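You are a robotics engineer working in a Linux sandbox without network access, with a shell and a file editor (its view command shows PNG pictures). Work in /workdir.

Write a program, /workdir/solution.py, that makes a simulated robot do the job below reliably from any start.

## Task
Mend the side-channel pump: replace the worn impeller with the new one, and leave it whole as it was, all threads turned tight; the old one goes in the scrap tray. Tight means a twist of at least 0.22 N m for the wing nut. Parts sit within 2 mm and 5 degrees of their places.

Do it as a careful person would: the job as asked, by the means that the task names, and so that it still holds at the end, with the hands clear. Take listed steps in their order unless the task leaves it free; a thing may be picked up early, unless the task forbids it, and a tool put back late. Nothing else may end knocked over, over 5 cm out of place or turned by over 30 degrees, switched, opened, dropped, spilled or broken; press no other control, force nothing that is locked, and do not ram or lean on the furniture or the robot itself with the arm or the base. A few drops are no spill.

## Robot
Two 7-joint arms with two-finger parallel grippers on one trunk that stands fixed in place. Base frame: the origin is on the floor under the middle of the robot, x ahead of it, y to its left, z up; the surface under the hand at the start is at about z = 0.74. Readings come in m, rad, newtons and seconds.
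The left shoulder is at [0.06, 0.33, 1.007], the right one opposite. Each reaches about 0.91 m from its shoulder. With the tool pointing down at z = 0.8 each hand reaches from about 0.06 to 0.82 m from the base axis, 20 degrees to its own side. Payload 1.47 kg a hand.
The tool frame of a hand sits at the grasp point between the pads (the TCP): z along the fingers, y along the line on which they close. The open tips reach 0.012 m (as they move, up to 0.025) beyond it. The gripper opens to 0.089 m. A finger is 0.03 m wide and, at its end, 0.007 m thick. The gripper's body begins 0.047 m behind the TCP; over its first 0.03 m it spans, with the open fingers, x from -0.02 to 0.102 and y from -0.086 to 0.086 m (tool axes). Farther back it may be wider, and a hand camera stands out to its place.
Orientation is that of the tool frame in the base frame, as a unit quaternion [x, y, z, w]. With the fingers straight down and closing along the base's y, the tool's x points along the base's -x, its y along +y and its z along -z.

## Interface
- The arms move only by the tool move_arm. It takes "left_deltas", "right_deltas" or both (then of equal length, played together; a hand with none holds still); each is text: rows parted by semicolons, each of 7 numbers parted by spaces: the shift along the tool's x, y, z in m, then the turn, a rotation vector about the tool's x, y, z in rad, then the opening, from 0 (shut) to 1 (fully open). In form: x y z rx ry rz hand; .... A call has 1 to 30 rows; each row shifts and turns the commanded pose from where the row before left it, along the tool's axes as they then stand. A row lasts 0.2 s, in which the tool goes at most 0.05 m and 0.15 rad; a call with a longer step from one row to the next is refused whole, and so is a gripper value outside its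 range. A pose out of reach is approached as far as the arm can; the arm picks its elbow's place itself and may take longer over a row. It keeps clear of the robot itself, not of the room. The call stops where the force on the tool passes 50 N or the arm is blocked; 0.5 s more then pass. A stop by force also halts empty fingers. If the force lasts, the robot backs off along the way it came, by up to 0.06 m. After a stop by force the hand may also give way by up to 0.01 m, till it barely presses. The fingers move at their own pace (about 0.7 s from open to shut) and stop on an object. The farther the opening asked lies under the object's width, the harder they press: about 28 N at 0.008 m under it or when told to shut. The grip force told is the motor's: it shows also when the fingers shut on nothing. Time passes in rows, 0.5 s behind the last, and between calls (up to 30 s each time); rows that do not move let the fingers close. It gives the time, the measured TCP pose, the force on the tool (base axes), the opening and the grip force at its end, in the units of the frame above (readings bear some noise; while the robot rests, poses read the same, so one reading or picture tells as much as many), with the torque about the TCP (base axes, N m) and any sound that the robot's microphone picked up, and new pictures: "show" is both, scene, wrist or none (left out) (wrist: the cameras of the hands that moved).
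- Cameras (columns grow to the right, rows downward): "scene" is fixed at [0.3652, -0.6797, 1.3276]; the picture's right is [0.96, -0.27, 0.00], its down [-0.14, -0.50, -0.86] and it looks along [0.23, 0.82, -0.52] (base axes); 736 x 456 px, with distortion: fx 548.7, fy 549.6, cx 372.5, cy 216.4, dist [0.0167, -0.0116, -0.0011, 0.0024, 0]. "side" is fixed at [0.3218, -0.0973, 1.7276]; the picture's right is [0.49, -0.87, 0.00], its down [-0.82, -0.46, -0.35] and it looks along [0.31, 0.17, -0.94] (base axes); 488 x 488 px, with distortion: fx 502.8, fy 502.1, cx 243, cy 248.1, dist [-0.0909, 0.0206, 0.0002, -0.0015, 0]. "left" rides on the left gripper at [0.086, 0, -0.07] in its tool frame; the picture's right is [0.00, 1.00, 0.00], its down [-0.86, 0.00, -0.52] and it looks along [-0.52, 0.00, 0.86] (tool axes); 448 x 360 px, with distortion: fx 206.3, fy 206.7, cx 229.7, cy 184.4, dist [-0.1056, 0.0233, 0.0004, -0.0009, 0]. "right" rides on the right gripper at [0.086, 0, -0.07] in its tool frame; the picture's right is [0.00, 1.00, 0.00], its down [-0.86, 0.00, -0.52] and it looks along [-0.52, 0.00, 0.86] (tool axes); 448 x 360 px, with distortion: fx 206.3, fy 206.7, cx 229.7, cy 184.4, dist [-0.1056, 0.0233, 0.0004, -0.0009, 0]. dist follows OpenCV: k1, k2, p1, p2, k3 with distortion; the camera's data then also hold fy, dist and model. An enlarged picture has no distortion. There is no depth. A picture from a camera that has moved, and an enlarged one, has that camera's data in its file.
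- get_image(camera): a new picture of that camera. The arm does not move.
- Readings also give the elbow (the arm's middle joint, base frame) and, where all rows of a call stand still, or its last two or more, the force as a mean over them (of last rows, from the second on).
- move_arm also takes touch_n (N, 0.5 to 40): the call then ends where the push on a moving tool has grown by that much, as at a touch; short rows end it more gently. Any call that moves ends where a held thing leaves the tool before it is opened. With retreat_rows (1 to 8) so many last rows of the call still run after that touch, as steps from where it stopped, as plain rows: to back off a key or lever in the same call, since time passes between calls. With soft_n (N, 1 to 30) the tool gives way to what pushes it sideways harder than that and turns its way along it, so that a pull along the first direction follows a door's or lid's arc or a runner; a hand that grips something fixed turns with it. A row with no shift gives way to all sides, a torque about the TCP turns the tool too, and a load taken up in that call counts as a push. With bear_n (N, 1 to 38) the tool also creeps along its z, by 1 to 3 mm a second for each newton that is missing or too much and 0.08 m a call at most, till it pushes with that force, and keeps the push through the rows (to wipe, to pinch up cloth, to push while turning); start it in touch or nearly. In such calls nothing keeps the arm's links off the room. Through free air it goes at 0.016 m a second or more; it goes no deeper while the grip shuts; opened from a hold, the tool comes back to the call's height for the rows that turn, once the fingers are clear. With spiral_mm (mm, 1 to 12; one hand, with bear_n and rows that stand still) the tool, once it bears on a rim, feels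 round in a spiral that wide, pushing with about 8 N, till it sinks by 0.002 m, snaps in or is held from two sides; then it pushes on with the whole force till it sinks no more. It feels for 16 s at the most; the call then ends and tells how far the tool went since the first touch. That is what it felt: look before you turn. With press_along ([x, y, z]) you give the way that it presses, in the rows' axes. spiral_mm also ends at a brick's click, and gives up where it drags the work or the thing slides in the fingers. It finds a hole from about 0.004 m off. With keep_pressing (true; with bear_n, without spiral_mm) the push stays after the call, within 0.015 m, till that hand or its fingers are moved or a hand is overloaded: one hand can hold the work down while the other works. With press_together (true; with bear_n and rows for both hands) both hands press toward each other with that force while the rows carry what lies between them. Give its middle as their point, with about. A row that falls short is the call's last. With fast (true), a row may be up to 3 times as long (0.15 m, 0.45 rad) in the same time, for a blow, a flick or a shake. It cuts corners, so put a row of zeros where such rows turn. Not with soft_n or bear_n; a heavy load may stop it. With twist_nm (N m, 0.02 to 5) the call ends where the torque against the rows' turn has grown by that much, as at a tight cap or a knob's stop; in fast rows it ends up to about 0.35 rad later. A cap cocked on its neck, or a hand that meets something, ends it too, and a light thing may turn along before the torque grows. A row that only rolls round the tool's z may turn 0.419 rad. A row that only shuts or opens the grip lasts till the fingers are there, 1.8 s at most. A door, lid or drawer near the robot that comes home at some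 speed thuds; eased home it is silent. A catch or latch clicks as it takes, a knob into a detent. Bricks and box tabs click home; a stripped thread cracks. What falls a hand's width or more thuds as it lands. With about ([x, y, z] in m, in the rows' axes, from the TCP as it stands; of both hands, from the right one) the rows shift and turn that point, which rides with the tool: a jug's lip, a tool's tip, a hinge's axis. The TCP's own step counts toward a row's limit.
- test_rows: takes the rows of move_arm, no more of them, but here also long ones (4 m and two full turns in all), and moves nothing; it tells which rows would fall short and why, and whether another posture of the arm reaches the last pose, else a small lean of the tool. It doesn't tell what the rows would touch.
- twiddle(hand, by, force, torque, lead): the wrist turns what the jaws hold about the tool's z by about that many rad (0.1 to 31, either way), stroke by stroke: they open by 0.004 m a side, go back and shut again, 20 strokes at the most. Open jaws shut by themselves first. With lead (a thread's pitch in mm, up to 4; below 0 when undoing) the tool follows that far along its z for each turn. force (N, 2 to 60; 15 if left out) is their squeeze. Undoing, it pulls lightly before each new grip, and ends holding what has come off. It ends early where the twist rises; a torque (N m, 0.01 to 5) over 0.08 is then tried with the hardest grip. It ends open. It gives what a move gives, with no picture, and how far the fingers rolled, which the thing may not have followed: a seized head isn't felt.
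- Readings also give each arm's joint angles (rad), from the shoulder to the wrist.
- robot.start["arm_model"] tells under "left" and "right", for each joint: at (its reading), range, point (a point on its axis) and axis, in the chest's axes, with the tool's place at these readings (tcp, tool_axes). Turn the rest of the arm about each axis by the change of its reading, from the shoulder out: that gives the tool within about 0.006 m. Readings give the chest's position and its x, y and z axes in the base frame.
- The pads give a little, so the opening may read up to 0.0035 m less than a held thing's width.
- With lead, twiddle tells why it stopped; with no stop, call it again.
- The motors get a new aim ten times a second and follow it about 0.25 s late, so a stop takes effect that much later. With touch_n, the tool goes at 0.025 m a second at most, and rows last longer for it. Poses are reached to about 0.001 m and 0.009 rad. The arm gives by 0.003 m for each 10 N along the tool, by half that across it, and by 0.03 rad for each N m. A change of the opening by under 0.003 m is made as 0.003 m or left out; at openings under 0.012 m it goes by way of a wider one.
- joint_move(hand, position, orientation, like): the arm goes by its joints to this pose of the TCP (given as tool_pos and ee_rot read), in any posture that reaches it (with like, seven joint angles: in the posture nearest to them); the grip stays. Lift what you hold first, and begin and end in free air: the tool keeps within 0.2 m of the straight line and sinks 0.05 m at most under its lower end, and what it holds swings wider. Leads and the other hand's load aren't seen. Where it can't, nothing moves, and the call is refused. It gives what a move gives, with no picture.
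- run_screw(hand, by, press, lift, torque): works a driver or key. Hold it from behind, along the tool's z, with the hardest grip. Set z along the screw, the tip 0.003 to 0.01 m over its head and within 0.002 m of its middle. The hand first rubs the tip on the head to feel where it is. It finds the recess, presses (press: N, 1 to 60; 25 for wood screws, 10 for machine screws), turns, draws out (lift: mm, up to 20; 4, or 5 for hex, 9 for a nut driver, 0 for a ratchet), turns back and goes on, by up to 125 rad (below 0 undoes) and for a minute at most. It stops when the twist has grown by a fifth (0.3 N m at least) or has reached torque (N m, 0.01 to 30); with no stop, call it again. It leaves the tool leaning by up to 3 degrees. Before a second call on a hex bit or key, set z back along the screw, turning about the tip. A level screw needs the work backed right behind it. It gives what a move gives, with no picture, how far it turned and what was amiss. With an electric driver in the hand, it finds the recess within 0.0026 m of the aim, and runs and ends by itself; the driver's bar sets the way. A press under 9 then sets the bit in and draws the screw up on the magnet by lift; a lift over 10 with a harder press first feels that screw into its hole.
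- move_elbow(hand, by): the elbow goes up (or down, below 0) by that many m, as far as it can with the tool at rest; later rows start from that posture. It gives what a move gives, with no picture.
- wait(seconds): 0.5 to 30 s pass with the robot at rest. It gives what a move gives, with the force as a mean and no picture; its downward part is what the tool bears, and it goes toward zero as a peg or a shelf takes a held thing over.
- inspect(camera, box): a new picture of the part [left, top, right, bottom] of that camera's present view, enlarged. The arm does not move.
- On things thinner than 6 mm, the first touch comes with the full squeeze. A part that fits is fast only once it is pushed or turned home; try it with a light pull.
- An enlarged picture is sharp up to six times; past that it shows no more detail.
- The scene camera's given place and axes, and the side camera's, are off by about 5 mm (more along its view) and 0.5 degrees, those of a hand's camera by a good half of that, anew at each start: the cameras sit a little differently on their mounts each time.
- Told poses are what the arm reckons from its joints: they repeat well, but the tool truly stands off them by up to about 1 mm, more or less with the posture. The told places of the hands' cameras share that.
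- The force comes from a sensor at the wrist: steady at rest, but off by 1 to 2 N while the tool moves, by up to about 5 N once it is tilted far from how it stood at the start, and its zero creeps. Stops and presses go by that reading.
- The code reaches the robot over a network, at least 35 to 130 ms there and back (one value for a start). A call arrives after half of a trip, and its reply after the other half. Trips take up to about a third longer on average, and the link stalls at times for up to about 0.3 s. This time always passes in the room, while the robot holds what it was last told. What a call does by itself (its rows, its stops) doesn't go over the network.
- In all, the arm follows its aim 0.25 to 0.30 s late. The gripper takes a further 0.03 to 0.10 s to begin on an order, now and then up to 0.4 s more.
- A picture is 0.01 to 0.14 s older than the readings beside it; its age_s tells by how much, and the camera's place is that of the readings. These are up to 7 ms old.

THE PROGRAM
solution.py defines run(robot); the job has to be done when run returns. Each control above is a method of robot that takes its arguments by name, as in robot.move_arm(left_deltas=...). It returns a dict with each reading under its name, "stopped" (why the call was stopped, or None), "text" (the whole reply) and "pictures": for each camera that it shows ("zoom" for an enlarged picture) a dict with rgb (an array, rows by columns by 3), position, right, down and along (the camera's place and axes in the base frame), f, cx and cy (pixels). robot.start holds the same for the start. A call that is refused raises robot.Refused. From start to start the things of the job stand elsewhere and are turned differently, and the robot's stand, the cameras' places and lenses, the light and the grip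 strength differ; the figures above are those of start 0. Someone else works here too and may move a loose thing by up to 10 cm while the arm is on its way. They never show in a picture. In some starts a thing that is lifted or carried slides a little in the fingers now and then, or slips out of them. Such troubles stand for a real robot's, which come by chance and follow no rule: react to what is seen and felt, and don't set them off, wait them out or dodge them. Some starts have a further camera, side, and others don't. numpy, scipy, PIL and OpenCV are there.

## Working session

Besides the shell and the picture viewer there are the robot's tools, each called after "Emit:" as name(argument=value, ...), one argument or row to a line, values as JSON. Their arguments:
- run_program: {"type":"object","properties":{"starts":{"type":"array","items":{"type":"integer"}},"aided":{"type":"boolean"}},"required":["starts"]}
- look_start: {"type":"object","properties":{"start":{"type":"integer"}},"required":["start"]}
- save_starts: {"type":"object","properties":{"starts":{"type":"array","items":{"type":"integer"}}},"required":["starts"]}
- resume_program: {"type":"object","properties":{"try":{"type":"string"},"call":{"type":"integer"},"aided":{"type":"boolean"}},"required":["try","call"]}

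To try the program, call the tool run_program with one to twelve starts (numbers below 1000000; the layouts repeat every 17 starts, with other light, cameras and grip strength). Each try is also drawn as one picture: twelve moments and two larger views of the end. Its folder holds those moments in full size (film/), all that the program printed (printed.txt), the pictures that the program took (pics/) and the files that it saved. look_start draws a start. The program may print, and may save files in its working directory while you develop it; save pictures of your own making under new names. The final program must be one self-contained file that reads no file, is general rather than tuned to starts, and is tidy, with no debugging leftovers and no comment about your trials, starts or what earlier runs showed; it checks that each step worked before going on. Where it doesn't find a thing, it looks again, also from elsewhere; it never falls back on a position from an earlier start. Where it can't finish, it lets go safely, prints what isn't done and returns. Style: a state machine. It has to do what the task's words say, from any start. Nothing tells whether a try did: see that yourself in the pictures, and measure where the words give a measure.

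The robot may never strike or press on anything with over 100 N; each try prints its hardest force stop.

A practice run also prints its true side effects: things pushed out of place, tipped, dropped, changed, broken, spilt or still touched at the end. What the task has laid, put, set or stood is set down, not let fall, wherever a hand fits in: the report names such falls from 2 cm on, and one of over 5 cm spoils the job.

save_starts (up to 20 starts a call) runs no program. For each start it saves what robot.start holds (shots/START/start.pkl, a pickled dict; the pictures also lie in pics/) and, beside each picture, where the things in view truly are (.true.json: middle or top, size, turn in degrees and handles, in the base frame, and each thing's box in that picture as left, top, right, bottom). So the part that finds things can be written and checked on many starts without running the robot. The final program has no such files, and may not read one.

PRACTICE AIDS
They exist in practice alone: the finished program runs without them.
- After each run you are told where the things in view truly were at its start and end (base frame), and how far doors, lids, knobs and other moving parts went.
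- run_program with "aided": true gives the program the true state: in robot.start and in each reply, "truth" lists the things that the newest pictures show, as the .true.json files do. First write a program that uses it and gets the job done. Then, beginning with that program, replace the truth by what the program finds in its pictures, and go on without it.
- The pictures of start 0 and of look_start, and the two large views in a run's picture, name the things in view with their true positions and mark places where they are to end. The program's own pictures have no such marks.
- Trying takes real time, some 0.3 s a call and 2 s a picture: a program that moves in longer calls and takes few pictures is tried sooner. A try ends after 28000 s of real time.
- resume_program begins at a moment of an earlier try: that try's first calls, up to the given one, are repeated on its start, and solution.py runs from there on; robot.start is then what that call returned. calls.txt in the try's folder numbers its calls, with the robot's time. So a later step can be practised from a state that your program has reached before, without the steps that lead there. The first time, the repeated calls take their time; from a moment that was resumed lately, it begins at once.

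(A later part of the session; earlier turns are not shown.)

```bash
cd /workdir && sed -n 1,620p solution.py
```

```text
"""Replace the impeller of the side-channel pump.

The parts are found by fitting their shapes to the edges in the wrist cameras' pictures. A state
machine takes the pump apart, scraps the worn impeller, and builds the pump up with the new one.
Poses are 4 x 4 matrices; a part's origin is the middle of its foot, with z along its axis.
"""
import collections
import enum
import functools
import itertools
import math

import cv2
import numpy as np
from scipy.optimize import least_squares
from scipy.spatial import ConvexHull
from scipy.spatial.transform import Rotation

MM = 0.001
DEG = math.pi / 180
BENCH = 0.74
UP = np.array([0.0, 0.0, 1.0])


# ---------------------------------------------------------------- poses

def pose(position=(0, 0, 0), turn=(0, 0, 0)):
    """Pose from a position and a rotation vector."""
    matrix = np.eye(4)
    matrix[:3, :3] = cv2.Rodrigues(np.array(turn, float))[0]
    matrix[:3, 3] = position
    return matrix


def level(position=(0, 0, 0), yaw=0.0):
    return pose(position, (0, 0, yaw))


def lifted(matrix, height):
    return pose((0, 0, height)) @ matrix


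def nudged(matrix, step):
    """Shift a pose and turn it about its own origin, both along the outer frame's axes."""
    moved = pose(turn=step[3:]) @ matrix
    moved[:3, 3] = matrix[:3, 3] + step[:3]
    return moved


def inverse(matrix):
    return np.linalg.inv(matrix)


def apply(matrix, points):
    return np.asarray(points, float) @ matrix[:3, :3].T + matrix[:3, 3]


def turn_between(start, end):
    """Rotation vector from one pose to another, in the first one's axes."""
    return Rotation.from_matrix(start[:3, :3].T @ end[:3, :3]).as_rotvec()


def heading(matrix):
    """Yaw of a part, or of a tool that points down, taken from its y axis."""
    return math.atan2(-matrix[0, 1], matrix[1, 1])


def pointing(position, yaw, lean=(0, 0, 0)):
    """Pose of a tool that points down at this yaw and is then leant by a rotation vector."""
    return pose(position, lean) @ level(yaw=yaw) @ pose(turn=(0, math.pi, 0))


def yaw_and_lean(tool):
    axis = np.cross(-UP, tool[:3, 2])
    lean = axis * math.atan2(np.linalg.norm(axis), -tool[2, 2]) / max(np.linalg.norm(axis), 1e-9)
    return heading(pose(turn=-lean) @ tool), lean


def tilt(matrix):
    return math.acos(np.clip(matrix[2, 2], -1, 1))


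def slant(tool):
    """The angle by which a tool's fingers are off straight down."""
    return math.pi - tilt(tool)


def wrapped(angle, period=2 * math.pi):
    return (angle + period / 2) % period - period / 2


def apart(first, second):
    """Horizontal distance between two poses."""
    return float(np.linalg.norm(first[:2, 3] - second[:2, 3]))


# ---------------------------------------------------------------- shapes

class Shape:
    """A body made of convex solids, with the rims of its holes. Both are given as points in mm."""

    def __init__(self, solids, rims=(), spacing=2.5):
        self.solids = [np.asarray(solid, float) * MM for solid in solids]
        self.planes = []
        lines = []
        for solid in self.solids:
            hull = ConvexHull(solid)
            self.planes.append(np.unique(hull.equations.round(6), axis=0))
            for face, neighbours in enumerate(hull.neighbors):
                for other in neighbours[neighbours > face]:
                    ends = solid[np.intersect1d(hull.simplices[face], hull.simplices[other])]
                    normals = hull.equations[[face, other], :3]
                    if normals[0] @ normals[1] < 0.9999:
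                        lines.append((*ends, *normals, normals[0] @ normals[1] < 0.85))
        for points, facing in rims:
            points = np.asarray(points, float) * MM
            lines += [(a, b, facing * UP, facing * UP, True)
                      for a, b in zip(points, np.roll(points, 1, axis=0))]
        samples = []
        for a, b, left, right, sharp in lines:
            length = np.linalg.norm(b - a)
            count = max(1, round(length / (spacing * MM)))
            samples += [(a + (b - a) * (i + 0.5) / count, (b - a) / length, left, right, sharp)
                        for i in range(count)]
        self.points, self.tangents, self.left, self.right, self.sharp = map(np.array, zip(*samples))
        self.corners = np.vstack(self.solids)
        self.core = np.vstack([0.4 * solid.mean(0) + 0.6 * solid for solid in self.solids])
        self.middle = (self.corners.min(0) + self.corners.max(0)) / 2
        self.radius = float(np.linalg.norm(self.corners - self.middle, axis=1).max())

    def hides(self, points, eye):
        """Which of the points a solid that lies before the eye hides from it (all in the shape's frame)."""
        hidden = np.zeros(len(points), bool)
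        for planes in self.planes:
            height = points @ planes[:, :3].T + planes[:, 3] + 0.15 * MM
            slope = (eye - points) @ planes[:, :3].T
            crossing = -height / np.where(np.abs(slope) < 1e-12, 1e-12, slope)
            enters = np.where(slope < 0, crossing, 0).max(1)
            leaves = np.where(slope >= 0, crossing, 1).min(1)
            hidden |= (np.maximum(enters, 0) < leaves) & (leaves < 1)
        return hidden

    def edges(self, at, eye, screens, most=None):
        """Points and tangents of the edges that are seen from the eye."""
        own_eye = apply(inverse(at), eye)
        sight = own_eye - self.points
        left, right = (sight * self.left).sum(1) > 0, (sight * self.right).sum(1) > 0
        index = np.flatnonzero((left != right) | (self.sharp & left))
        if most and len(index) > most:
            index = np.random.default_rng(0).choice(index, most, replace=False)
        index = index[~self.hides(self.points[index], own_eye)]
        index = index[in_sight(apply(at, self.points[index]), eye, screens)]
        return self.points[index], self.tangents[index]

    def clearance(self, points):
        """A lower bound of each point's distance from the shape, below zero inside it."""
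        return np.min([(points @ planes[:, :3].T + planes[:, 3]).max(1) for planes in self.planes], 0)

    def lowest(self, at):
        return float(apply(at, self.corners)[:, 2].min())

    def resting(self, at):
        """The pose, tipped onto the broadest of the shape's sides that nearly face down."""
        hull = ConvexHull(apply(at, self.corners))
        first, second, third = hull.points[hull.simplices.T]
        areas = np.linalg.norm(np.cross(second - first, third - first), axis=1)
        normal = hull.equations[np.argmax(np.log(areas + 1e-12) - 100 * hull.equations[:, 2]), :3]
        middle = apply(at, self.middle)
        return pose(middle, np.cross(UP, normal)) @ pose(-middle) @ at

    def gap(self, at, other, other_at):
        """About how far this shape is from another, up to 2 cm."""
        between = inverse(other_at) @ at
        gaps = [0.02]
        for shape, points in ((other, apply(between, self.points)), (self, apply(inverse(between), other.points))):
            near = ((points > shape.corners.min(0) - 0.02) & (points < shape.corners.max(0) + 0.02)).all(1)
            gaps.append(shape.clearance(points[near]).min(initial=0.02))
        return min(gaps)


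def in_sight(points, eye, screens):
    """Which of the points none of the screens, (shape, pose) pairs, hides from the eye."""
    seen = np.ones(len(points), bool)
    for shape, at in screens:
        seen &= ~shape.hides(apply(inverse(at), points), apply(inverse(at), eye))
    return seen


def ring(radius, z, y=0.0, sides=None):
    sides = sides or int(np.clip(4 * round(radius * 0.7), 16, 48))
    angles = np.arange(sides) * 2 * math.pi / sides
    return np.column_stack([radius * np.sin(angles), y + radius * np.cos(angles), np.full(sides, z)])


def lathed(profile, y=0.0, sides=None):
    """Solid of revolution from (radius, z) pairs."""
    sides = sides or len(ring(max(radius for radius, _ in profile), 0))
    return np.vstack([ring(radius, z, y, sides) for radius, z in profile])


def block(xs, ys, zs):
    return np.array([(x, y, z) for x in xs for y in ys for z in zs], float)


def flange(bottom, top):
    """The two-eared outline that housing, plate and cover share."""
    return np.vstack([ring(radius, z, y, 36) for z in (bottom, top)
                      for radius, y in ((43, 0), (13, STUD_Y), (13, -STUD_Y))])


def stacked(*pieces):
    """Solids and rims of several (solids, rims, height) pieces, one above the other."""
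    return ([solid + (0, 0, z) for solids, _, z in pieces for solid in solids],
            [(points + (0, 0, z), facing) for _, rims, z in pieces for points, facing in rims])


STUD_Y = 62.0
STUDS = (-STUD_Y, STUD_Y)
IMPELLER_Z, PLATE_Z, COVER_Z, NUT_Z, SHAFT_TOP, STUD_TOP = 30.5, 44.0, 49.0, 68.0, 53.0, 75.8
PITCH = 1.25 * MM
VANE_STEP = 30 * DEG

HOUSING = ([block((-63.4, 63.4), (-93.2, 93.2), (0, 10.7)), lathed([(41, 11), (41, 31.5)]), flange(31.5, 44),
            lathed([(11, -61), (11, -30)])[:, [2, 0, 1]] + (0, 0, 23.3),
            lathed([(11.8, -72), (11.8, -61)])[:, [2, 0, 1]] + (0, 0, 23.3)]
           + [lathed([(4, 44), (4, STUD_TOP - 1.2), (2.8, STUD_TOP)], y) for y in STUDS],
           [(ring(32.8, 44), 1)])
BOLTS = [lathed([(8.5, 10), (8.5, 17)]) + (x, y, 0) for x in (-51, 51) for y in (-83, 83)], []
SHAFT = [lathed([(5.8, 30), (5.8, 50.7), (3.75, SHAFT_TOP)], sides=6)], []
PORT = np.array([(r * math.cos(a * DEG), r * math.sin(a * DEG), 5.2)
                 for r, way in ((24, 1), (31, -1)) for a in range(-28 * way, 29 * way, 8 * way)])
PLATE = ([flange(0, 5.2), lathed([(21, 5.2), (21, 17), (19.6, 18.4)])],
         [(ring(13, 18.4), 1), (PORT, 1), (PORT * (-1, 1, 1), 1), (ring(13, 0), -1)]
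         + [(ring(4.9, z, y), facing) for y in STUDS for z, facing in ((5.2, 1), (0, -1))])
COVER = ([flange(0, 7.6), lathed([(33, 7.6), (33, 17.5)]), lathed([(18, 17.5), (18, 37.1), (17.1, 38)])]
         + [lathed([(10.9, 7.6), (10.9, 18.3), (10.2, 19)], y) for y in STUDS],
         [(ring(11.8, 38), 1)]
         + [(ring(4.8, z, y), facing) for y in STUDS for z, facing in ((19, 1), (0, -1))])
IMPELLER = ([lathed([(17.8, 0), (17.8, 13.4)]), lathed([(12.05, 13.4), (12.05, 27.2), (11.2, 28)])]
            + [apply(level(yaw=k * VANE_STEP), block((17, 31.9), (-1.55, 1.55), (0, 13.4)))
               for k in range(12)],
            [(ring(6.1, 28, sides=6), 1), (ring(6.1, 0, sides=6), -1)])
WING = [(6.5, 3), (11.1, 3.9), (19, 11.8), (19.4, 17.8), (15.8, 20.8), (11, 19.2), (6, 10.8)]
NUT = ([lathed([(8.45, 0), (8.45, 9.3), (6.9, 10.7)])]
       + [np.array([(way * x, y, z) for x, z in WING for y in (-2, 2)]) for way in (1, -1)],
       [(ring(4.25, 10.7), 1), (ring(4.25, 0), -1)])
TRAY = ([block((-60, 60), (-70, 70), (0, 4))]
        + [block((way * 56, way * 60), (-70, 70), (0, 35)) for way in (1, -1)]
        + [block((-60, 60), (way * 66, way * 70), (0, 35)) for way in (1, -1)], [])

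CLOSED_PUMP = Shape(*stacked((*HOUSING, 0), (*PLATE, PLATE_Z), (*COVER, COVER_Z)))
OPEN_PUMP = Shape(*stacked((*HOUSING, 0), (*BOLTS, 0)))
SHAFT_SHAPE = Shape(*SHAFT, spacing=0.7)
PLATE_SHAPE = Shape(*PLATE)
COVER_SHAPE = Shape(*COVER)
IMPELLER_SHAPE = Shape(*IMPELLER, spacing=1.5)
BORE_SHAPE = Shape([lathed([(6.1, 27.9), (6.1, 28)], sides=6)], spacing=0.7)
NUT_SHAPE = Shape(*NUT, spacing=0.8)
TRAY_SHAPE = Shape(*TRAY, spacing=4)


def fingertip(opening):
    """How far the fingertips reach beyond the TCP at this opening."""
    return math.sqrt(0.055 ** 2 - (opening / 2 - 0.009) ** 2) - 0.030


@functools.lru_cache(maxsize=None)
def gripper_shape(opening):
    """Body, wrist, camera, fingers and links in the tool's frame."""
    inner, tip = opening / 2 / MM, fingertip(opening) / MM
    solids = [block((-20, 40), (-60, 60), (-150, -47)), lathed([(40, -77), (65, -108), (65, -290)], sides=12),
              [(x, y, z) for x, z in ((104, -72), (76, -89), (60, -100), (104, -100)) for y in (-22, 22)]]
    for way in (1, -1):
        solids += [block((-15, 15), (way * inner, way * (inner + 7.5)), (tip - 45, tip)),
                   block((-15, 15), (way * inner, way * (inner + 15)), (tip - 45, tip - 15)),
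                   np.vstack([block((-16, 16), (way * (inner + 2), way * (inner + 30)), (tip - 32,)),
                              block((-16, 16), (way * 5, way * (inner + 42)), (-47,))])]
    return Shape(solids, spacing=6)


# ---------------------------------------------------------------- pictures and fitting

# Leeway of a fit: the spread that is expected of the three shifts and the three turns.
STANDING = (20 * MM, 20 * MM, 0.1 * MM, 0.1 * DEG, 0.1 * DEG, 20 * DEG)
LOOSE = (20 * MM, 20 * MM, 10 * MM, 10 * DEG, 10 * DEG, 20 * DEG)
IN_JAWS = (1.5 * MM, 0.7 * MM, 2 * MM, 0.5 * DEG, 3 * DEG, 3 * DEG)
MOUNT = (3 * MM, 3 * MM, 6 * MM, 0.4 * DEG, 0.4 * DEG, 0.4 * DEG)
POOR_MATCH, GOOD_MATCH, SURE_MATCH, PLAIN_MATCH = 0.35, 0.45, 0.55, 0.62
BARE_TINT = 0.16


class View:
    """A picture with its camera's pose and the things that stand in its way."""

    def __init__(self, picture, mount, screens, bench_tint=0.0):
        self.rgb = picture["rgb"]
        self.size = np.array(self.rgb.shape[1::-1])
        self.focal = np.array([picture["f"], picture.get("fy", picture["f"])])
        self.centre = np.array([picture["cx"], picture["cy"]])
        self.told = pose(picture["position"])
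        self.told[:3, :3] = np.column_stack([picture["right"], picture["down"], picture["along"]])
        self.screens = screens
        self.tone = cv2.GaussianBlur(np.sqrt(self.rgb.astype(np.float32) + 4), (0, 0), 0.8)
        self.faint = max(0.12, 2.2 * float(np.median(np.linalg.norm(np.diff(self.tone, axis=0), axis=2))))
        self.tint = 2 * np.log(self.tone[..., ::2] / self.tone[..., 1:2]) - bench_tint
        self.remount(mount)

    def remount(self, mount):
        """Correct the camera's told pose by a shift and a turn in its own axes."""
        self.camera = self.told @ pose(mount[:3], mount[3:])
        self.eye = self.camera[:3, 3]

    def project(self, points):
        seen = (np.atleast_2d(points) - self.eye) @ self.camera[:3, :3]
        return self.centre + self.focal * seen[:, :2] / np.maximum(seen[:, 2:], 1e-3)

    def on_plane(self, pixel, z):
        """The point at height z that a pixel shows."""
        ray = self.camera[:3, :3] @ [*((pixel - self.centre) / self.focal), 1]
        return self.eye + ray * (z - self.eye[2]) / min(ray[2], -0.05)

    def inside(self, pixels):
        return ((pixels >= 2) & (pixels < self.size - 3)).all(-1)

    def scale(self, point):
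        """Pixels per metre at a point."""
        return self.focal[0] / max(0.01, (point - self.eye) @ self.camera[:3, 2])

    def tints_at(self, points):
        """Red and blue against green, less the bench's, at those points that are in the picture."""
        pixels = self.project(points)
        columns, rows = np.round(pixels[self.inside(pixels) & in_sight(points, self.eye, self.screens)]).T
        return self.tint[rows.astype(int), columns.astype(int)]

    def bare_share(self, points):
        """The share of the points at which the picture shows the bare bench."""
        return (np.linalg.norm(self.tints_at(points), axis=1) < BARE_TINT).sum() / max(1, len(points))

    def patches(self, thing):
        """Pixels in the middle of the patches that have the thing's colour; first those on bare bench."""
        mask = thing.has_tint(self.tint).astype(np.float32)
        width = 0.5 * thing.shape.radius * self.scale(self.on_plane(self.centre, BENCH))
        response = cv2.GaussianBlur(mask, (0, 0), width) - cv2.GaussianBlur(mask, (0, 0), 2.5 * width)
        peaks = (response == cv2.dilate(response, np.ones((round(3 * width),) * 2))) & (response > 0.03)
        bare = (np.linalg.norm(self.tint, axis=2) < BARE_TINT).astype(np.float32)
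        response *= cv2.GaussianBlur(bare, (0, 0), 3 * width) ** 2
        return np.argwhere(peaks)[np.argsort(-response[peaks])][:, ::-1]

    def outline(self, shape, at, most=None):
        """The shape's edge points in this picture: own coordinates, pixels, normals in the picture."""
        points, tangents = shape.edges(at, self.eye, self.screens, most)
        pixels = self.project(apply(at, points))
        along = self.project(apply(at, points + 1e-4 * tangents)) - pixels
        normals = along[:, ::-1] * (1, -1) / (np.linalg.norm(along, axis=1, keepdims=True) + 1e-9)
        inside = self.inside(pixels)
        return points[inside], pixels[inside], normals[inside]

    def nearest_edges(self, pixels, normals, reach):
        """Offset to the best edge across each normal, and how clear that edge is (0 to 1)."""
        if not len(pixels):
            return np.zeros(0), np.zeros(0)
        offsets = np.arange(-reach - 0.25, reach + 0.26, 0.25)
        grid = pixels[:, None] + normals[:, None] * offsets[:, None]

        def slope(way):
            ahead, behind = (cv2.remap(self.tone, (grid + half * way[:, None]).astype(np.float32), None,
                                       cv2.INTER_LINEAR, borderMode=cv2.BORDER_REPLICATE) for half in (0.5, -0.5))
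            return np.linalg.norm(ahead - behind, axis=2)

        across, along = slope(normals), slope(normals[:, ::-1] * (1, -1))
        peak = (across[:, 1:-1] >= across[:, 2:]) & (across[:, 1:-1] > across[:, :-2])
        strength = (across * np.clip(2 - 3.5 * along / (across + 1e-6), 0, 1))[:, 1:-1] * peak
        best = (np.sqrt(strength) * np.exp(-(offsets[1:-1] / reach) ** 2)).argmax(1)
        index = np.arange(len(best)), best + 1
        aligned = np.clip(2 - 3.5 * along[index] / (across[index] + 1e-6), 0, 1)
        return offsets[best + 1], np.clip(strength[index[0], best] / self.faint - 0.6, 0, 1) * aligned

    def match(self, shape, at):
        """The share of the shape's visible edges that the picture shows."""
        _, pixels, normals = self.outline(shape, at)
        if len(pixels) < 25:
            return 0.0
        slack = max(1.0, 0.3 * MM * self.scale(at[:3, 3]))
        offsets, clear = self.nearest_edges(pixels, normals, 2 * slack)
        return float(np.mean(clear * np.exp(-0.5 * (offsets / slack) ** 2)))

    def likeness(self, thing, at):
        """The match of a thing's edges, or zero if what lies there has another colour or is its twin."""
        tints = self.tints_at(apply(at, thing.shape.core))
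        if not len(tints) or thing.has_tint(tints).mean() < 0.3 or thing.is_twin(at):
            return 0.0
        return self.match(thing.shape, at) / thing.contrast

    def sweep(self, shape, guesses, span, keep=3):
        """Slide each guessed pose over the picture, up to `span` away, and return the best places."""
        scale = self.scale(apply(guesses[0], shape.middle))
        shrink = min(1.0, 45 / (shape.radius * scale))
        small = cv2.resize(self.tone, None, fx=shrink, fy=shrink, interpolation=cv2.INTER_AREA)
        across, down = (cv2.Sobel(small, cv2.CV_32F, *order) / 8 for order in ((1, 0), (0, 1)))
        xx, yy, xy = (across ** 2).sum(2), (down ** 2).sum(2), (across * down).sum(2)
        strength, direction = np.sqrt(xx + yy), 0.5 * np.arctan2(2 * xy, xx - yy)
        clear = np.clip(strength / max(0.15, 3 * float(np.median(strength))) - 0.3, 0, 1)
        reach, bins = max(2, round(span * scale * shrink)), 12
        maps = [cv2.dilate(clear * np.cos(direction - k * math.pi / bins) ** 8, np.ones((3, 3)))
                for k in range(bins)]
        maps = [np.pad(cv2.GaussianBlur(response, (0, 0), 0.8), reach + 1) for response in maps]
        found = []
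        for guess in guesses:
            _, pixels, normals = self.outline(shape, guess, most=350)
            total = np.zeros((2 * reach + 1, 2 * reach + 1), np.float32)
            kinds = np.round(np.arctan2(normals[:, 1], normals[:, 0]) * bins / math.pi).astype(int) % bins
            for (u, v), kind in zip(np.round((pixels + 0.5) * shrink + 0.5).astype(int), kinds):
                total += maps[kind][v:v + 2 * reach + 1, u:u + 2 * reach + 1]
            _, best, _, peak = cv2.minMaxLoc(total)
            old = apply(guess, shape.middle)
            new = self.on_plane(self.project(old)[0] + (np.array(peak) - reach) / shrink, old[2])
            found.append((best / (len(pixels) + 10), pose(new - old) @ guess))
        return [at for _, at in sorted(found, key=lambda pair: -pair[0])[:keep]]

    def best_fit(self, shape, guesses, span, leeway):
        fits = [fit([self], shape, guess, leeway) for guess in self.sweep(shape, guesses, span)]
        return max(fits, key=lambda at: self.match(shape, at))

    def recognise(self, thing, near, span, leeway, floors=(BENCH,)):
        """The thing's best pose near a guess: turned about the vertical or, failing that, tumbled on a floor."""
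        fits = [self.best_fit(thing.shape, thing.turns(near), span, leeway)]
        if thing.tilts and self.likeness(thing, fits[0]) < PLAIN_MATCH:
            pixel = self.project(apply(near, thing.shape.middle))[0]
            for floor in floors:
                place = self.on_plane(pixel, floor + thing.shape.middle[2])
                fits.append(self.best_fit(thing.shape, thing.tumbles(place, floor), span, LOOSE))
        return max(fits, key=lambda at: self.likeness(thing, at))


def edge_pairs(view, shape, at, reach):
    """Points of the shape's edges, with the pixel, the normal and the weight of each one's match."""
    points, pixels, normals = view.outline(shape, at)
    offsets, clear = view.nearest_edges(pixels, normals, reach)
    return view, points, pixels + normals * offsets[:, None], normals, np.sqrt(clear)


def solve(placed, x, pairs, noise):
    """The x, in units of its leeway, at which the pose placed(x) agrees best with the edge pairs."""
    weights = np.concatenate([pair[4] for pair in pairs])

    def errors(x):
        at = placed(x)
        misses = np.concatenate([((view.project(apply(at, points)) - pixels) * normals).sum(1)
                                 for view, points, pixels, normals, _ in pairs])
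        return np.concatenate([0.3 * weights * np.sign(misses) * np.sqrt(np.log1p((misses / noise) ** 2)), x])

    return least_squares(errors, x, method="lm", ftol=1e-4, max_nfev=12 * len(x)).x


def fit(views, shape, at, leeway, frame=np.eye(4), reaches=(8, 5, 3, 2, 1.5)):
    """Move a pose, within a leeway along the frame's axes, until the shape's edges lie on the pictures'."""
    start, x = inverse(frame) @ at, np.zeros(6)

    def placed(x):
        return frame @ nudged(start, x * leeway)

    for reach in reaches:
        x = solve(placed, x, [edge_pairs(view, shape, placed(x), reach) for view in views], 0.35 * reach)
    return placed(x)


def crossing(views, points):
    """Where the views' lines of sight to their points come nearest to each other."""
    rays = [(point - view.eye) / np.linalg.norm(point - view.eye) for view, point in zip(views, points)]
    across = [np.eye(3) - np.outer(ray, ray) for ray in rays]
    return np.linalg.solve(sum(across), sum(matrix @ view.eye for matrix, view in zip(across, views)))


def fit_mount(views, shape, near):
    """The camera's mount, and the pose of a shape that stands near a guess, from several views of it."""
    x = np.zeros(12)

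    def placed(x):
        for view in views:
            view.remount(x[6:] * MOUNT)
        return nudged(near, x[:6] * STANDING)

    pairs = [edge_pairs(view, shape, view.best_fit(shape, [near], 0.015, LOOSE), 2) for view in views]
    for noise in (20, 4):
        x = solve(placed, x, pairs, noise)
    for reach in (4, 3, 2, 1.5, 1.5):
        x = solve(placed, x, [edge_pairs(view, shape, placed(x), reach) for view in views], 0.35 * reach)
    return x[6:] * MOUNT, placed(x)


# ---------------------------------------------------------------- the hands

FULL_OPENING = 0.089
TRAVEL_Z, CLEAR_Z = BENCH + 0.137, BENCH + 0.090   # of the TCP, and of all that it carries
# A hand's wind is its roll against the arm's plane: 0 with the camera toward the shoulder. The
# wrist can't roll through that place, so all turns stay between these two winds.
LEAST_WIND, MOST_WIND = 20 * DEG, 340 * DEG
EASY_WIND = 35 * DEG
MOST_SLANT = 46 * DEG
ARM_LENGTH = 0.641
NO_TURN = (0, 0, 0)


def tipping(held, most_pitch):
    """The pitch of the hand that sets a part, held so, most nearly upright, and the tilt that is left."""
    pitches = 0.0, min(math.atan2(held[0, 2], -held[2, 2]) % (2 * math.pi), most_pitch)
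    return min(((pitch, slant(pose(turn=(0, pitch, 0)) @ held)) for pitch in pitches),
               key=lambda pair: 0.3 * pair[0] + pair[1])


class Trouble(Exception):
    """A step didn't work out."""


class Hand:
    """One arm with its gripper and camera. Every move is reckoned from the measured pose."""

    def __init__(self, robot, side):
        self.robot, self.side = robot, side
        self.sign = 1 if side == "left" else -1
        self.shoulder = np.array([0.06, 0.33 * self.sign, 1.007])
        self.reading = robot.start
        self.lens = self.reading["pictures"][side]
        self.mount = np.zeros(6)
        self.camera = inverse(self.tool) @ View(self.lens, self.mount, []).camera
        self.bench_tint = None
        self.jaws = FULL_OPENING
        self.part = None
        self.held = None
        self.fell_short = False

    def read(self, name):
        return np.array(self.reading[f"{self.side}_{name}"])

    @property
    def tool(self):
        return pose(self.read("tool_pos"), Rotation.from_quat(self.read("ee_rot")).as_rotvec())

    @property
    def opening(self):
        return float(self.read("gripper_width"))

    @property
    def at_rest(self):
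        return f"{self.side}_mean force" in self.reading

    @property
    def force(self):
        return self.read("mean force" if self.at_rest else "ft_force")

    def pause(self):
        self.reading = self.robot.wait(seconds=0.5)

    def twist(self, samples):
        """The mean torque about the vertical over some readings at rest."""
        torques = []
        for _ in range(samples):
            self.pause()
            torques.append(self.read("wrist_torque")[2])
        return float(np.mean(torques))

    # ---- reach

    def bearing(self, position):
        return math.atan2(position[1] - self.shoulder[1], position[0] - self.shoulder[0])

    def wind(self, tool):
        return self.sign * (yaw_and_lean(tool)[0] - self.bearing(tool[:3, 3])) % (2 * math.pi)

    def wound(self):
        """The present wind, told from its twin a full turn away by the wrist's own angle."""
        wrist = self.read("joint angles")[6] + math.pi
        return wrist + wrapped(self.wind(self.tool) - wrist)

    def easy_wind(self):
        """The present wind, kept away from the wrist's stops."""
        return float(np.clip(self.wound(), EASY_WIND, 2 * math.pi - EASY_WIND))

    def over(self, position, z=TRAVEL_Z, wind=EASY_WIND):
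        """The tool pose that points down over a place."""
        return pointing((*position[:2], z), self.bearing(position) + self.sign * wind)

    def reaches(self, tool):
        axis = tool[:3, 2]
        back = tool[:3, 3] - 0.247 * axis - self.shoulder
        outward = back - axis * (back @ axis)
        return np.linalg.norm(back - 0.076 * outward / np.linalg.norm(outward)) <= ARM_LENGTH

    def serves(self, place, z):
        """Whether the hand gets over a place without leaning and without crowding the other arm."""
        return self.sign * place[1] > -0.2 and self.reaches(self.over(place, z))

    def leant(self, tool, angle):
        """The pose, leant about its point so that the fingers turn away from the shoulder."""
        bearing = self.bearing(tool[:3, 3])
        return nudged(tool, angle * np.array([0, 0, 0, math.sin(bearing), -math.cos(bearing), 0]))

    def lean_needed(self, tool):
        return next((angle for angle in np.arange(0, MOST_SLANT, DEG) if self.reaches(self.leant(tool, angle))),
                    math.inf)

    def leant_out(self, tool):
        """The pose, leant as far as the arm needs to reach it."""
        angle = self.lean_needed(tool)
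        if angle > MOST_SLANT:
            raise Trouble(f"a place is out of the {self.side} hand's reach")
        return self.leant(tool, angle)

    # ---- the held part

    def askew(self):
        """The angle between the held part's axis and the fingers."""
        return slant(self.held)

    def lowest(self, tool):
        """The height of the lowest point of gripper and load, with the tool at this pose."""
        lowest = gripper_shape(round(self.opening, 3)).lowest(tool)
        return min(lowest, self.part.shape.lowest(tool @ self.held)) if self.part else lowest

    def upright(self, place, wind):
```

Emit:
run_program(
  starts=[713,714,715,716,717,718,719,720,721,722,723,724],
)

```text
start 713: the program ran to its end; ended at 678 s after 388 calls; force stops 0; side effects: none; picture: runs/043_start713/film.png
truly, at the start (base frame, m): new impeller middle [0.478, 0.011, 0.754], turned 66.0 degrees; port plate middle [0.62, 0.05, 0.793], turned -90.0 degrees; pump cover middle [0.62, 0.05, 0.808], turned -90.0 degrees; wing nut middle [0.62, 0.112, 0.818], turned -90.0 degrees; wing nut middle [0.62, -0.012, 0.818], turned -90.0 degrees; worn impeller middle [0.62, 0.05, 0.784], turned -90.0 degrees; scrap tray top [0.635, -0.16, 0.744], turned 0.0 degrees; scrap tray middle [0.635, -0.16, 0.757], turned 180.0 degrees
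truly, at the end (base frame, m): new impeller middle [0.62, 0.05, 0.784], turned 89.0 degrees; port plate middle [0.62, 0.051, 0.793], turned -90.0 degrees; pump cover middle [0.62, 0.051, 0.808], turned -90.0 degrees; wing nut middle [0.62, 0.112, 0.818], turned 153.0 degrees; wing nut middle [0.62, -0.012, 0.818], turned -48.0 degrees; worn impeller middle [0.635, -0.162, 0.758], turned -129.0 degrees; scrap tray top [0.635, -0.16, 0.744], turned 0.0 degrees; scrap tray middle [0.635, -0.16, 0.757], turned 180.0 degrees
done: find the pump, the tray and the new impeller
done: measure the pump and the hand's camera
done: take the wing nuts off
done: take the cover off
done: take the port plate off
done: put the worn impeller in the scrap tray
done: put the new impeller on the shaft
done: put the port plate back
done: put the cover back
done: screw the wing nuts on
a wing nut is tight at 0.51 N m
a wing nut is tight at 0.42 N m
done: tighten the wing nuts

start 714: the program ran to its end; ended at 673 s after 390 calls; force stops 0; side effects: none; picture: runs/043_start714/film.png
truly, at the start (base frame, m): new impeller middle [0.596, -0.044, 0.754], turned -140.0 degrees; port plate middle [0.62, 0.15, 0.793], turned -90.0 degrees; pump cover middle [0.62, 0.15, 0.808], turned -90.0 degrees; wing nut middle [0.62, 0.212, 0.818], turned -90.0 degrees; wing nut middle [0.62, 0.088, 0.818], turned -90.0 degrees; scrap tray top [0.64, -0.2, 0.744], turned 90.0 degrees; scrap tray middle [0.64, -0.2, 0.757], turned -90.0 degrees
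truly, at the end (base frame, m): new impeller middle [0.62, 0.15, 0.784], turned -152.0 degrees; port plate middle [0.62, 0.151, 0.793], turned -90.0 degrees; pump cover middle [0.621, 0.15, 0.808], turned -90.0 degrees; wing nut middle [0.62, 0.212, 0.818], turned 159.0 degrees; wing nut middle [0.62, 0.088, 0.818], turned -42.0 degrees; worn impeller middle [0.639, -0.201, 0.758], turned -146.0 degrees; scrap tray top [0.64, -0.2, 0.744], turned 90.0 degrees; scrap tray middle [0.64, -0.2, 0.757], turned -90.0 degrees; leaflet middle [0.865, 0.191, 0.873], turned -88.0 degrees; carton of drain cocks middle [0.975, -0.47, 0.77], turned -95.0 degrees
done: find the pump, the tray and the new impeller
done: measure the pump and the hand's camera
done: take the wing nuts off
done: take the cover off
done: take the port plate off
done: put the worn impeller in the scrap tray
done: put the new impeller on the shaft
done: put the port plate back
done: put the cover back
done: screw the wing nuts on
a wing nut is tight at 0.62 N m
a wing nut is tight at 0.56 N m
done: tighten the wing nuts

start 715: the program ran to its end; ended at 731 s after 411 calls; force stops 0; side effects: none; picture: runs/043_start715/film.png
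truly, at the start (base frame, m): new impeller middle [0.611, -0.13, 0.754], turned 169.0 degrees; port plate middle [0.67, 0.05, 0.793], turned -90.0 degrees; pump cover middle [0.67, 0.05, 0.808], turned -90.0 degrees; wing nut middle [0.67, 0.112, 0.818], turned -90.0 degrees; wing nut middle [0.67, -0.012, 0.818], turned -90.0 degrees; worn impeller middle [0.67, 0.05, 0.784], turned -90.0 degrees; scrap tray top [0.69, -0.3, 0.744], turned 90.0 degrees; scrap tray middle [0.69, -0.3, 0.757], turned -90.0 degrees
truly, at the end (base frame, m): new impeller middle [0.67, 0.05, 0.784], turned 151.0 degrees; port plate middle [0.67, 0.051, 0.793], turned -90.0 degrees; pump cover middle [0.67, 0.05, 0.808], turned -90.0 degrees; wing nut middle [0.67, 0.112, 0.818], turned -26.0 degrees; wing nut middle [0.67, -0.012, 0.818], turned -46.0 degrees; worn impeller middle [0.691, -0.302, 0.758], turned 88.0 degrees; scrap tray top [0.69, -0.3, 0.744], turned 90.0 degrees; scrap tray middle [0.69, -0.3, 0.757], turned -90.0 degrees
done: find the pump, the tray and the new impeller
done: measure the pump and the hand's camera
done: take the wing nuts off
done: take the cover off
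done: take the port plate off
trouble: the worn impeller slipped out of the fingers
done: put the worn impeller in the scrap tray
done: put the new impeller on the shaft
done: put the port plate back
done: put the cover back
done: screw the wing nuts on
a wing nut is tight at 0.59 N m
a wing nut is tight at 0.59 N m
done: tighten the wing nuts

start 716: the program ran to its end; ended at 693 s after 408 calls; force stops 0; side effects: none; picture: runs/043_start716/film.png
truly, at the start (base frame, m): new impeller middle [0.723, 0.116, 0.754], turned -70.0 degrees; port plate middle [0.62, 0.15, 0.793], turned -90.0 degrees; pump cover middle [0.62, 0.15, 0.808], turned -90.0 degrees; wing nut middle [0.62, 0.212, 0.818], turned -90.0 degrees; wing nut middle [0.62, 0.088, 0.818], turned -90.0 degrees; worn impeller middle [0.62, 0.15, 0.784], turned -90.0 degrees; scrap tray top [0.64, -0.2, 0.744], turned 90.0 degrees; scrap tray middle [0.64, -0.2, 0.757], turned -90.0 degrees
truly, at the end (base frame, m): new impeller middle [0.62, 0.15, 0.784], turned -90.0 degrees; port plate middle [0.62, 0.151, 0.793], turned -90.0 degrees; pump cover middle [0.62, 0.15, 0.808], turned -90.0 degrees; wing nut middle [0.62, 0.212, 0.818], turned -11.0 degrees; wing nut middle [0.62, 0.088, 0.818], turned -37.0 degrees; worn impeller middle [0.637, -0.201, 0.758], turned -146.0 degrees; scrap tray top [0.64, -0.2, 0.744], turned 90.0 degrees; scrap tray middle [0.64, -0.2, 0.757], turned -90.0 degrees; carton of drain cocks middle [0.975, -0.47, 0.77], turned -95.0 degrees
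done: find the pump, the tray and the new impeller
done: measure the pump and the hand's camera
done: take the wing nuts off
done: take the cover off
done: take the port plate off
done: put the worn impeller in the scrap tray
done: put the new impeller on the shaft
done: put the port plate back
done: put the cover back
trouble: the wing nut slipped out of the fingers
done: screw the wing nuts on
a wing nut is tight at 0.48 N m
a wing nut is tight at 0.45 N m
done: tighten the wing nuts

start 717: the program ran to its end; ended at 678 s after 389 calls; force stops 0; side effects: none; picture: runs/043_start717/film.png
truly, at the start (base frame, m): new impeller middle [0.446, -0.013, 0.754], turned 156.0 degrees; port plate middle [0.62, 0.15, 0.793], turned -90.0 degrees; pump cover middle [0.62, 0.15, 0.808], turned -90.0 degrees; wing nut middle [0.62, 0.212, 0.818], turned -90.0 degrees; wing nut middle [0.62, 0.088, 0.818], turned -90.0 degrees; worn impeller middle [0.62, 0.15, 0.784], turned -90.0 degrees; scrap tray top [0.64, -0.2, 0.744], turned 90.0 degrees; scrap tray middle [0.64, -0.2, 0.757], turned -90.0 degrees
truly, at the end (base frame, m): new impeller middle [0.62, 0.15, 0.784], turned 148.0 degrees; port plate middle [0.62, 0.151, 0.793], turned -90.0 degrees; pump cover middle [0.621, 0.15, 0.808], turned -90.0 degrees; wing nut middle [0.62, 0.212, 0.818], turned 160.0 degrees; wing nut middle [0.62, 0.088, 0.818], turned -38.0 degrees; worn impeller middle [0.641, -0.199, 0.758], turned -147.0 degrees; scrap tray top [0.64, -0.2, 0.744], turned 90.0 degrees; scrap tray middle [0.64, -0.2, 0.757], turned -90.0 degrees; leaflet middle [0.845, 0.164, 0.873], turned -91.0 degrees; carton of drain cocks middle [0.975, -0.47, 0.77], turned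 -95.0 degrees
done: find the pump, the tray and the new impeller
done: measure the pump and the hand's camera
done: take the wing nuts off
done: take the cover off
done: take the port plate off
done: put the worn impeller in the scrap tray
done: put the new impeller on the shaft
done: put the port plate back
done: put the cover back
done: screw the wing nuts on
a wing nut is tight at 0.57 N m
a wing nut is tight at 0.47 N m
done: tighten the wing nuts

start 718: the program ran to its end; ended at 693 s after 380 calls; force stops 0; side effects: none; picture: runs/043_start718/film.png
truly, at the start (base frame, m): new impeller middle [0.639, 0.12, 0.754], turned -59.0 degrees; port plate middle [0.72, 0.25, 0.793], turned -90.0 degrees; pump cover middle [0.72, 0.25, 0.808], turned -90.0 degrees; wing nut middle [0.72, 0.312, 0.818], turned -90.0 degrees; wing nut middle [0.72, 0.188, 0.818], turned -90.0 degrees; worn impeller middle [0.72, 0.25, 0.784], turned -90.0 degrees; scrap tray top [0.74, -0.1, 0.744], turned 90.0 degrees; scrap tray middle [0.74, -0.1, 0.757], turned -90.0 degrees
truly, at the end (base frame, m): new impeller middle [0.72, 0.25, 0.784], turned -30.0 degrees; port plate middle [0.721, 0.25, 0.793], turned -90.0 degrees; pump cover middle [0.72, 0.251, 0.808], turned -90.0 degrees; wing nut middle [0.72, 0.312, 0.818], turned 165.0 degrees; wing nut middle [0.72, 0.188, 0.818], turned -30.0 degrees; worn impeller middle [0.738, -0.098, 0.758], turned -130.0 degrees; scrap tray top [0.74, -0.1, 0.744], turned 90.0 degrees
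done: find the pump, the tray and the new impeller
done: measure the pump and the hand's camera
done: take the wing nuts off
done: take the cover off
done: take the port plate off
done: put the worn impeller in the scrap tray
done: put the new impeller on the shaft
done: put the port plate back
done: put the cover back
done: screw the wing nuts on
a wing nut is tight at 0.54 N m
a wing nut is tight at 0.59 N m
done: tighten the wing nuts

start 719: the program ran to its end; ended at 690 s after 385 calls; force stops 0; side effects: none; picture: runs/043_start719/film.png
truly, at the start (base frame, m): new impeller middle [0.647, -0.033, 0.754], turned -164.0 degrees; port plate middle [0.62, 0.15, 0.793], turned -90.0 degrees; pump cover middle [0.62, 0.15, 0.808], turned -90.0 degrees; wing nut middle [0.62, 0.212, 0.818], turned -90.0 degrees; wing nut middle [0.62, 0.088, 0.818], turned -90.0 degrees; scrap tray top [0.64, -0.2, 0.744], turned 90.0 degrees; scrap tray middle [0.64, -0.2, 0.757], turned -90.0 degrees
truly, at the end (base frame, m): new impeller middle [0.62, 0.15, 0.784], turned -150.0 degrees; port plate middle [0.621, 0.15, 0.793], turned -90.0 degrees; pump cover middle [0.62, 0.15, 0.808], turned -90.0 degrees; wing nut middle [0.62, 0.212, 0.818], turned 153.0 degrees; wing nut middle [0.62, 0.088, 0.818], turned -37.0 degrees; worn impeller middle [0.642, -0.2, 0.758], turned -147.0 degrees; scrap tray top [0.64, -0.2, 0.744], turned 90.0 degrees; scrap tray middle [0.64, -0.2, 0.757], turned -90.0 degrees; carton of drain cocks middle [0.975, -0.47, 0.77], turned -95.0 degrees
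done: find the pump, the tray and the new impeller
done: measure the pump and the hand's camera
done: take the wing nuts off
done: take the cover off
done: take the port plate off
done: put the worn impeller in the scrap tray
done: put the new impeller on the shaft
done: put the port plate back
done: put the cover back
done: screw the wing nuts on
a wing nut is tight at 0.46 N m
a wing nut is tight at 0.44 N m
done: tighten the wing nuts

start 720: the program ran to its end; ended at 702 s after 412 calls; force stops 0; side effects: none; picture: runs/043_start720/film.png
truly, at the start (base frame, m): new impeller middle [0.627, -0.02, 0.754], turned 73.0 degrees; port plate middle [0.67, 0.15, 0.793], turned -90.0 degrees; pump cover middle [0.67, 0.15, 0.808], turned -90.0 degrees; wing nut middle [0.67, 0.212, 0.818], turned -90.0 degrees; wing nut middle [0.67, 0.088, 0.818], turned -90.0 degrees; worn impeller middle [0.67, 0.15, 0.784], turned -90.0 degrees; scrap tray top [0.69, -0.2, 0.744], turned 90.0 degrees; scrap tray middle [0.69, -0.2, 0.757], turned -90.0 degrees
truly, at the end (base frame, m): new impeller middle [0.67, 0.15, 0.784], turned 91.0 degrees; port plate middle [0.67, 0.15, 0.793], turned -90.0 degrees; pump cover middle [0.669, 0.15, 0.808], turned -90.0 degrees; wing nut middle [0.67, 0.212, 0.818], turned 161.0 degrees; wing nut middle [0.67, 0.088, 0.818], turned 144.0 degrees; worn impeller middle [0.691, -0.198, 0.758], turned -126.0 degrees; scrap tray top [0.69, -0.2, 0.744], turned 90.0 degrees; scrap tray middle [0.69, -0.2, 0.757], turned -90.0 degrees; leaflet middle [0.849, 0.259, 0.873], turned -90.0 degrees
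done: find the pump, the tray and the new impeller
done: measure the pump and the hand's camera
done: take the wing nuts off
done: take the cover off
done: take the port plate off
trouble: the worn impeller slipped out of the fingers
done: put the worn impeller in the scrap tray
done: put the new impeller on the shaft
done: put the port plate back
done: put the cover back
done: screw the wing nuts on
a wing nut is tight at 0.54 N m
a wing nut is tight at 0.46 N m
done: tighten the wing nuts

start 721: the program ran to its end; ended at 660 s after 385 calls; force stops 0; side effects: none; picture: runs/043_start721/film.png
truly, at the start (base frame, m): new impeller middle [0.675, -0.002, 0.754], turned 114.0 degrees; port plate middle [0.62, 0.15, 0.793], turned -90.0 degrees; pump cover middle [0.62, 0.15, 0.808], turned -90.0 degrees; wing nut middle [0.62, 0.212, 0.818], turned -90.0 degrees; wing nut middle [0.62, 0.088, 0.818], turned -90.0 degrees; worn impeller middle [0.62, 0.15, 0.784], turned -90.0 degrees; scrap tray top [0.64, -0.2, 0.744], turned 90.0 degrees; scrap tray middle [0.64, -0.2, 0.757], turned -90.0 degrees
truly, at the end (base frame, m): new impeller middle [0.62, 0.15, 0.784], turned 90.0 degrees; port plate middle [0.62, 0.151, 0.793], turned -90.0 degrees; pump cover middle [0.621, 0.15, 0.808], turned -90.0 degrees; wing nut middle [0.62, 0.212, 0.818], turned 158.0 degrees; wing nut middle [0.62, 0.088, 0.818], turned -39.0 degrees; worn impeller middle [0.638, -0.202, 0.758], turned -130.0 degrees; scrap tray top [0.64, -0.2, 0.744], turned 90.0 degrees; scrap tray middle [0.64, -0.2, 0.757], turned -90.0 degrees; carton of drain cocks middle [0.975, -0.47, 0.77], turned -95.0 degrees
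done: find the pump, the tray and the new impeller
done: measure the pump and the hand's camera
done: take the wing nuts off
done: take the cover off
done: take the port plate off
done: put the worn impeller in the scrap tray
done: put the new impeller on the shaft
done: put the port plate back
done: put the cover back
done: screw the wing nuts on
a wing nut is tight at 0.58 N m
a wing nut is tight at 0.49 N m
done: tighten the wing nuts

start 722: the program ran to its end; ended at 674 s after 378 calls; force stops 0; side effects: none; picture: runs/043_start722/film.png
truly, at the start (base frame, m): new impeller middle [0.569, -0.047, 0.754], turned 81.0 degrees; port plate middle [0.62, 0.15, 0.793], turned -90.0 degrees; pump cover middle [0.62, 0.15, 0.808], turned -90.0 degrees; wing nut middle [0.62, 0.212, 0.818], turned -90.0 degrees; wing nut middle [0.62, 0.088, 0.818], turned -90.0 degrees; worn impeller middle [0.62, 0.15, 0.784], turned -90.0 degrees; scrap tray top [0.64, -0.2, 0.744], turned 90.0 degrees; scrap tray middle [0.64, -0.2, 0.757], turned -90.0 degrees
truly, at the end (base frame, m): new impeller middle [0.62, 0.15, 0.784], turned 90.0 degrees; port plate middle [0.62, 0.151, 0.793], turned -90.0 degrees; pump cover middle [0.62, 0.151, 0.808], turned -90.0 degrees; wing nut middle [0.62, 0.212, 0.818], turned 165.0 degrees; wing nut middle [0.62, 0.088, 0.818], turned -45.0 degrees; worn impeller middle [0.641, -0.202, 0.758], turned -154.0 degrees; scrap tray top [0.64, -0.2, 0.744], turned 90.0 degrees; scrap tray middle [0.64, -0.2, 0.757], turned -90.0 degrees; carton of drain cocks middle [0.975, -0.47, 0.77], turned -95.0 degrees
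done: find the pump, the tray and the new impeller
done: measure the pump and the hand's camera
done: take the wing nuts off
done: take the cover off
done: take the port plate off
done: put the worn impeller in the scrap tray
done: put the new impeller on the shaft
done: put the port plate back
done: put the cover back
done: screw the wing nuts on
a wing nut is tight at 0.58 N m
a wing nut is tight at 0.49 N m
done: tighten the wing nuts

start 723: the program ran to its end; ended at 683 s after 393 calls; force stops 0; side effects: none; picture: runs/043_start723/film.png
truly, at the start (base frame, m): new impeller middle [0.691, -0.038, 0.754], turned 90.0 degrees; port plate middle [0.62, 0.1, 0.793], turned -90.0 degrees; pump cover middle [0.62, 0.1, 0.808], turned -90.0 degrees; wing nut middle [0.62, 0.162, 0.818], turned -90.0 degrees; wing nut middle [0.62, 0.038, 0.818], turned -90.0 degrees; worn impeller middle [0.62, 0.1, 0.784], turned -90.0 degrees; scrap tray top [0.64, -0.25, 0.744], turned 90.0 degrees
truly, at the end (base frame, m): new impeller middle [0.62, 0.1, 0.784], turned 91.0 degrees; port plate middle [0.62, 0.1, 0.793], turned -90.0 degrees; pump cover middle [0.62, 0.099, 0.808], turned -90.0 degrees; wing nut middle [0.62, 0.162, 0.818], turned 157.0 degrees; wing nut middle [0.62, 0.038, 0.818], turned -44.0 degrees; worn impeller middle [0.639, -0.249, 0.758], turned -148.0 degrees; scrap tray top [0.64, -0.25, 0.744], turned 90.0 degrees; scrap tray middle [0.64, -0.25, 0.757], turned -90.0 degrees; carton of drain cocks middle [0.975, -0.52, 0.77], turned -95.0 degrees
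done: find the pump, the tray and the new impeller
done: measure the pump and the hand's camera
done: take the wing nuts off
done: take the cover off
done: take the port plate off
done: put the worn impeller in the scrap tray
done: put the new impeller on the shaft
done: put the port plate back
done: put the cover back
done: screw the wing nuts on
a wing nut is tight at 0.64 N m
a wing nut is tight at 0.44 N m
done: tighten the wing nuts

start 724: the program ran to its end; ended at 728 s after 413 calls; force stops 0; side effects: none; picture: runs/043_start724/film.png
truly, at the start (base frame, m): new impeller middle [0.603, -0.005, 0.754], turned -163.0 degrees; port plate middle [0.62, 0.15, 0.793], turned -90.0 degrees; pump cover middle [0.62, 0.15, 0.808], turned -90.0 degrees; wing nut middle [0.62, 0.212, 0.818], turned -90.0 degrees; wing nut middle [0.62, 0.088, 0.818], turned -90.0 degrees; worn impeller middle [0.62, 0.15, 0.784], turned -90.0 degrees; scrap tray top [0.64, -0.2, 0.744], turned 90.0 degrees; scrap tray middle [0.64, -0.2, 0.757], turned -90.0 degrees
truly, at the end (base frame, m): new impeller middle [0.62, 0.151, 0.784], turned -150.0 degrees; port plate middle [0.62, 0.15, 0.793], turned -90.0 degrees; pump cover middle [0.621, 0.15, 0.808], turned -90.0 degrees; wing nut middle [0.62, 0.212, 0.818], turned 171.0 degrees; wing nut middle [0.62, 0.088, 0.818], turned -39.0 degrees; worn impeller middle [0.64, -0.198, 0.758], turned -157.0 degrees; scrap tray top [0.64, -0.2, 0.744], turned 90.0 degrees; scrap tray middle [0.64, -0.2, 0.757], turned -90.0 degrees; carton of drain cocks middle [0.975, -0.47, 0.77], turned -95.0 degrees
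done: find the pump, the tray and the new impeller
done: measure the pump and the hand's camera
trouble: the wing nut slipped out of the fingers
done: take the wing nuts off
done: take the cover off
trouble: the port plate slipped out of the fingers
done: take the port plate off
trouble: the worn impeller slipped out of the fingers
done: put the worn impeller in the scrap tray
trouble: the fingers didn't close on the new impeller
done: put the new impeller on the shaft
done: put the port plate back
done: put the cover back
done: screw the wing nuts on
a wing nut is tight at 0.62 N m
a wing nut is tight at 0.54 N m
done: tighten the wing nuts
```

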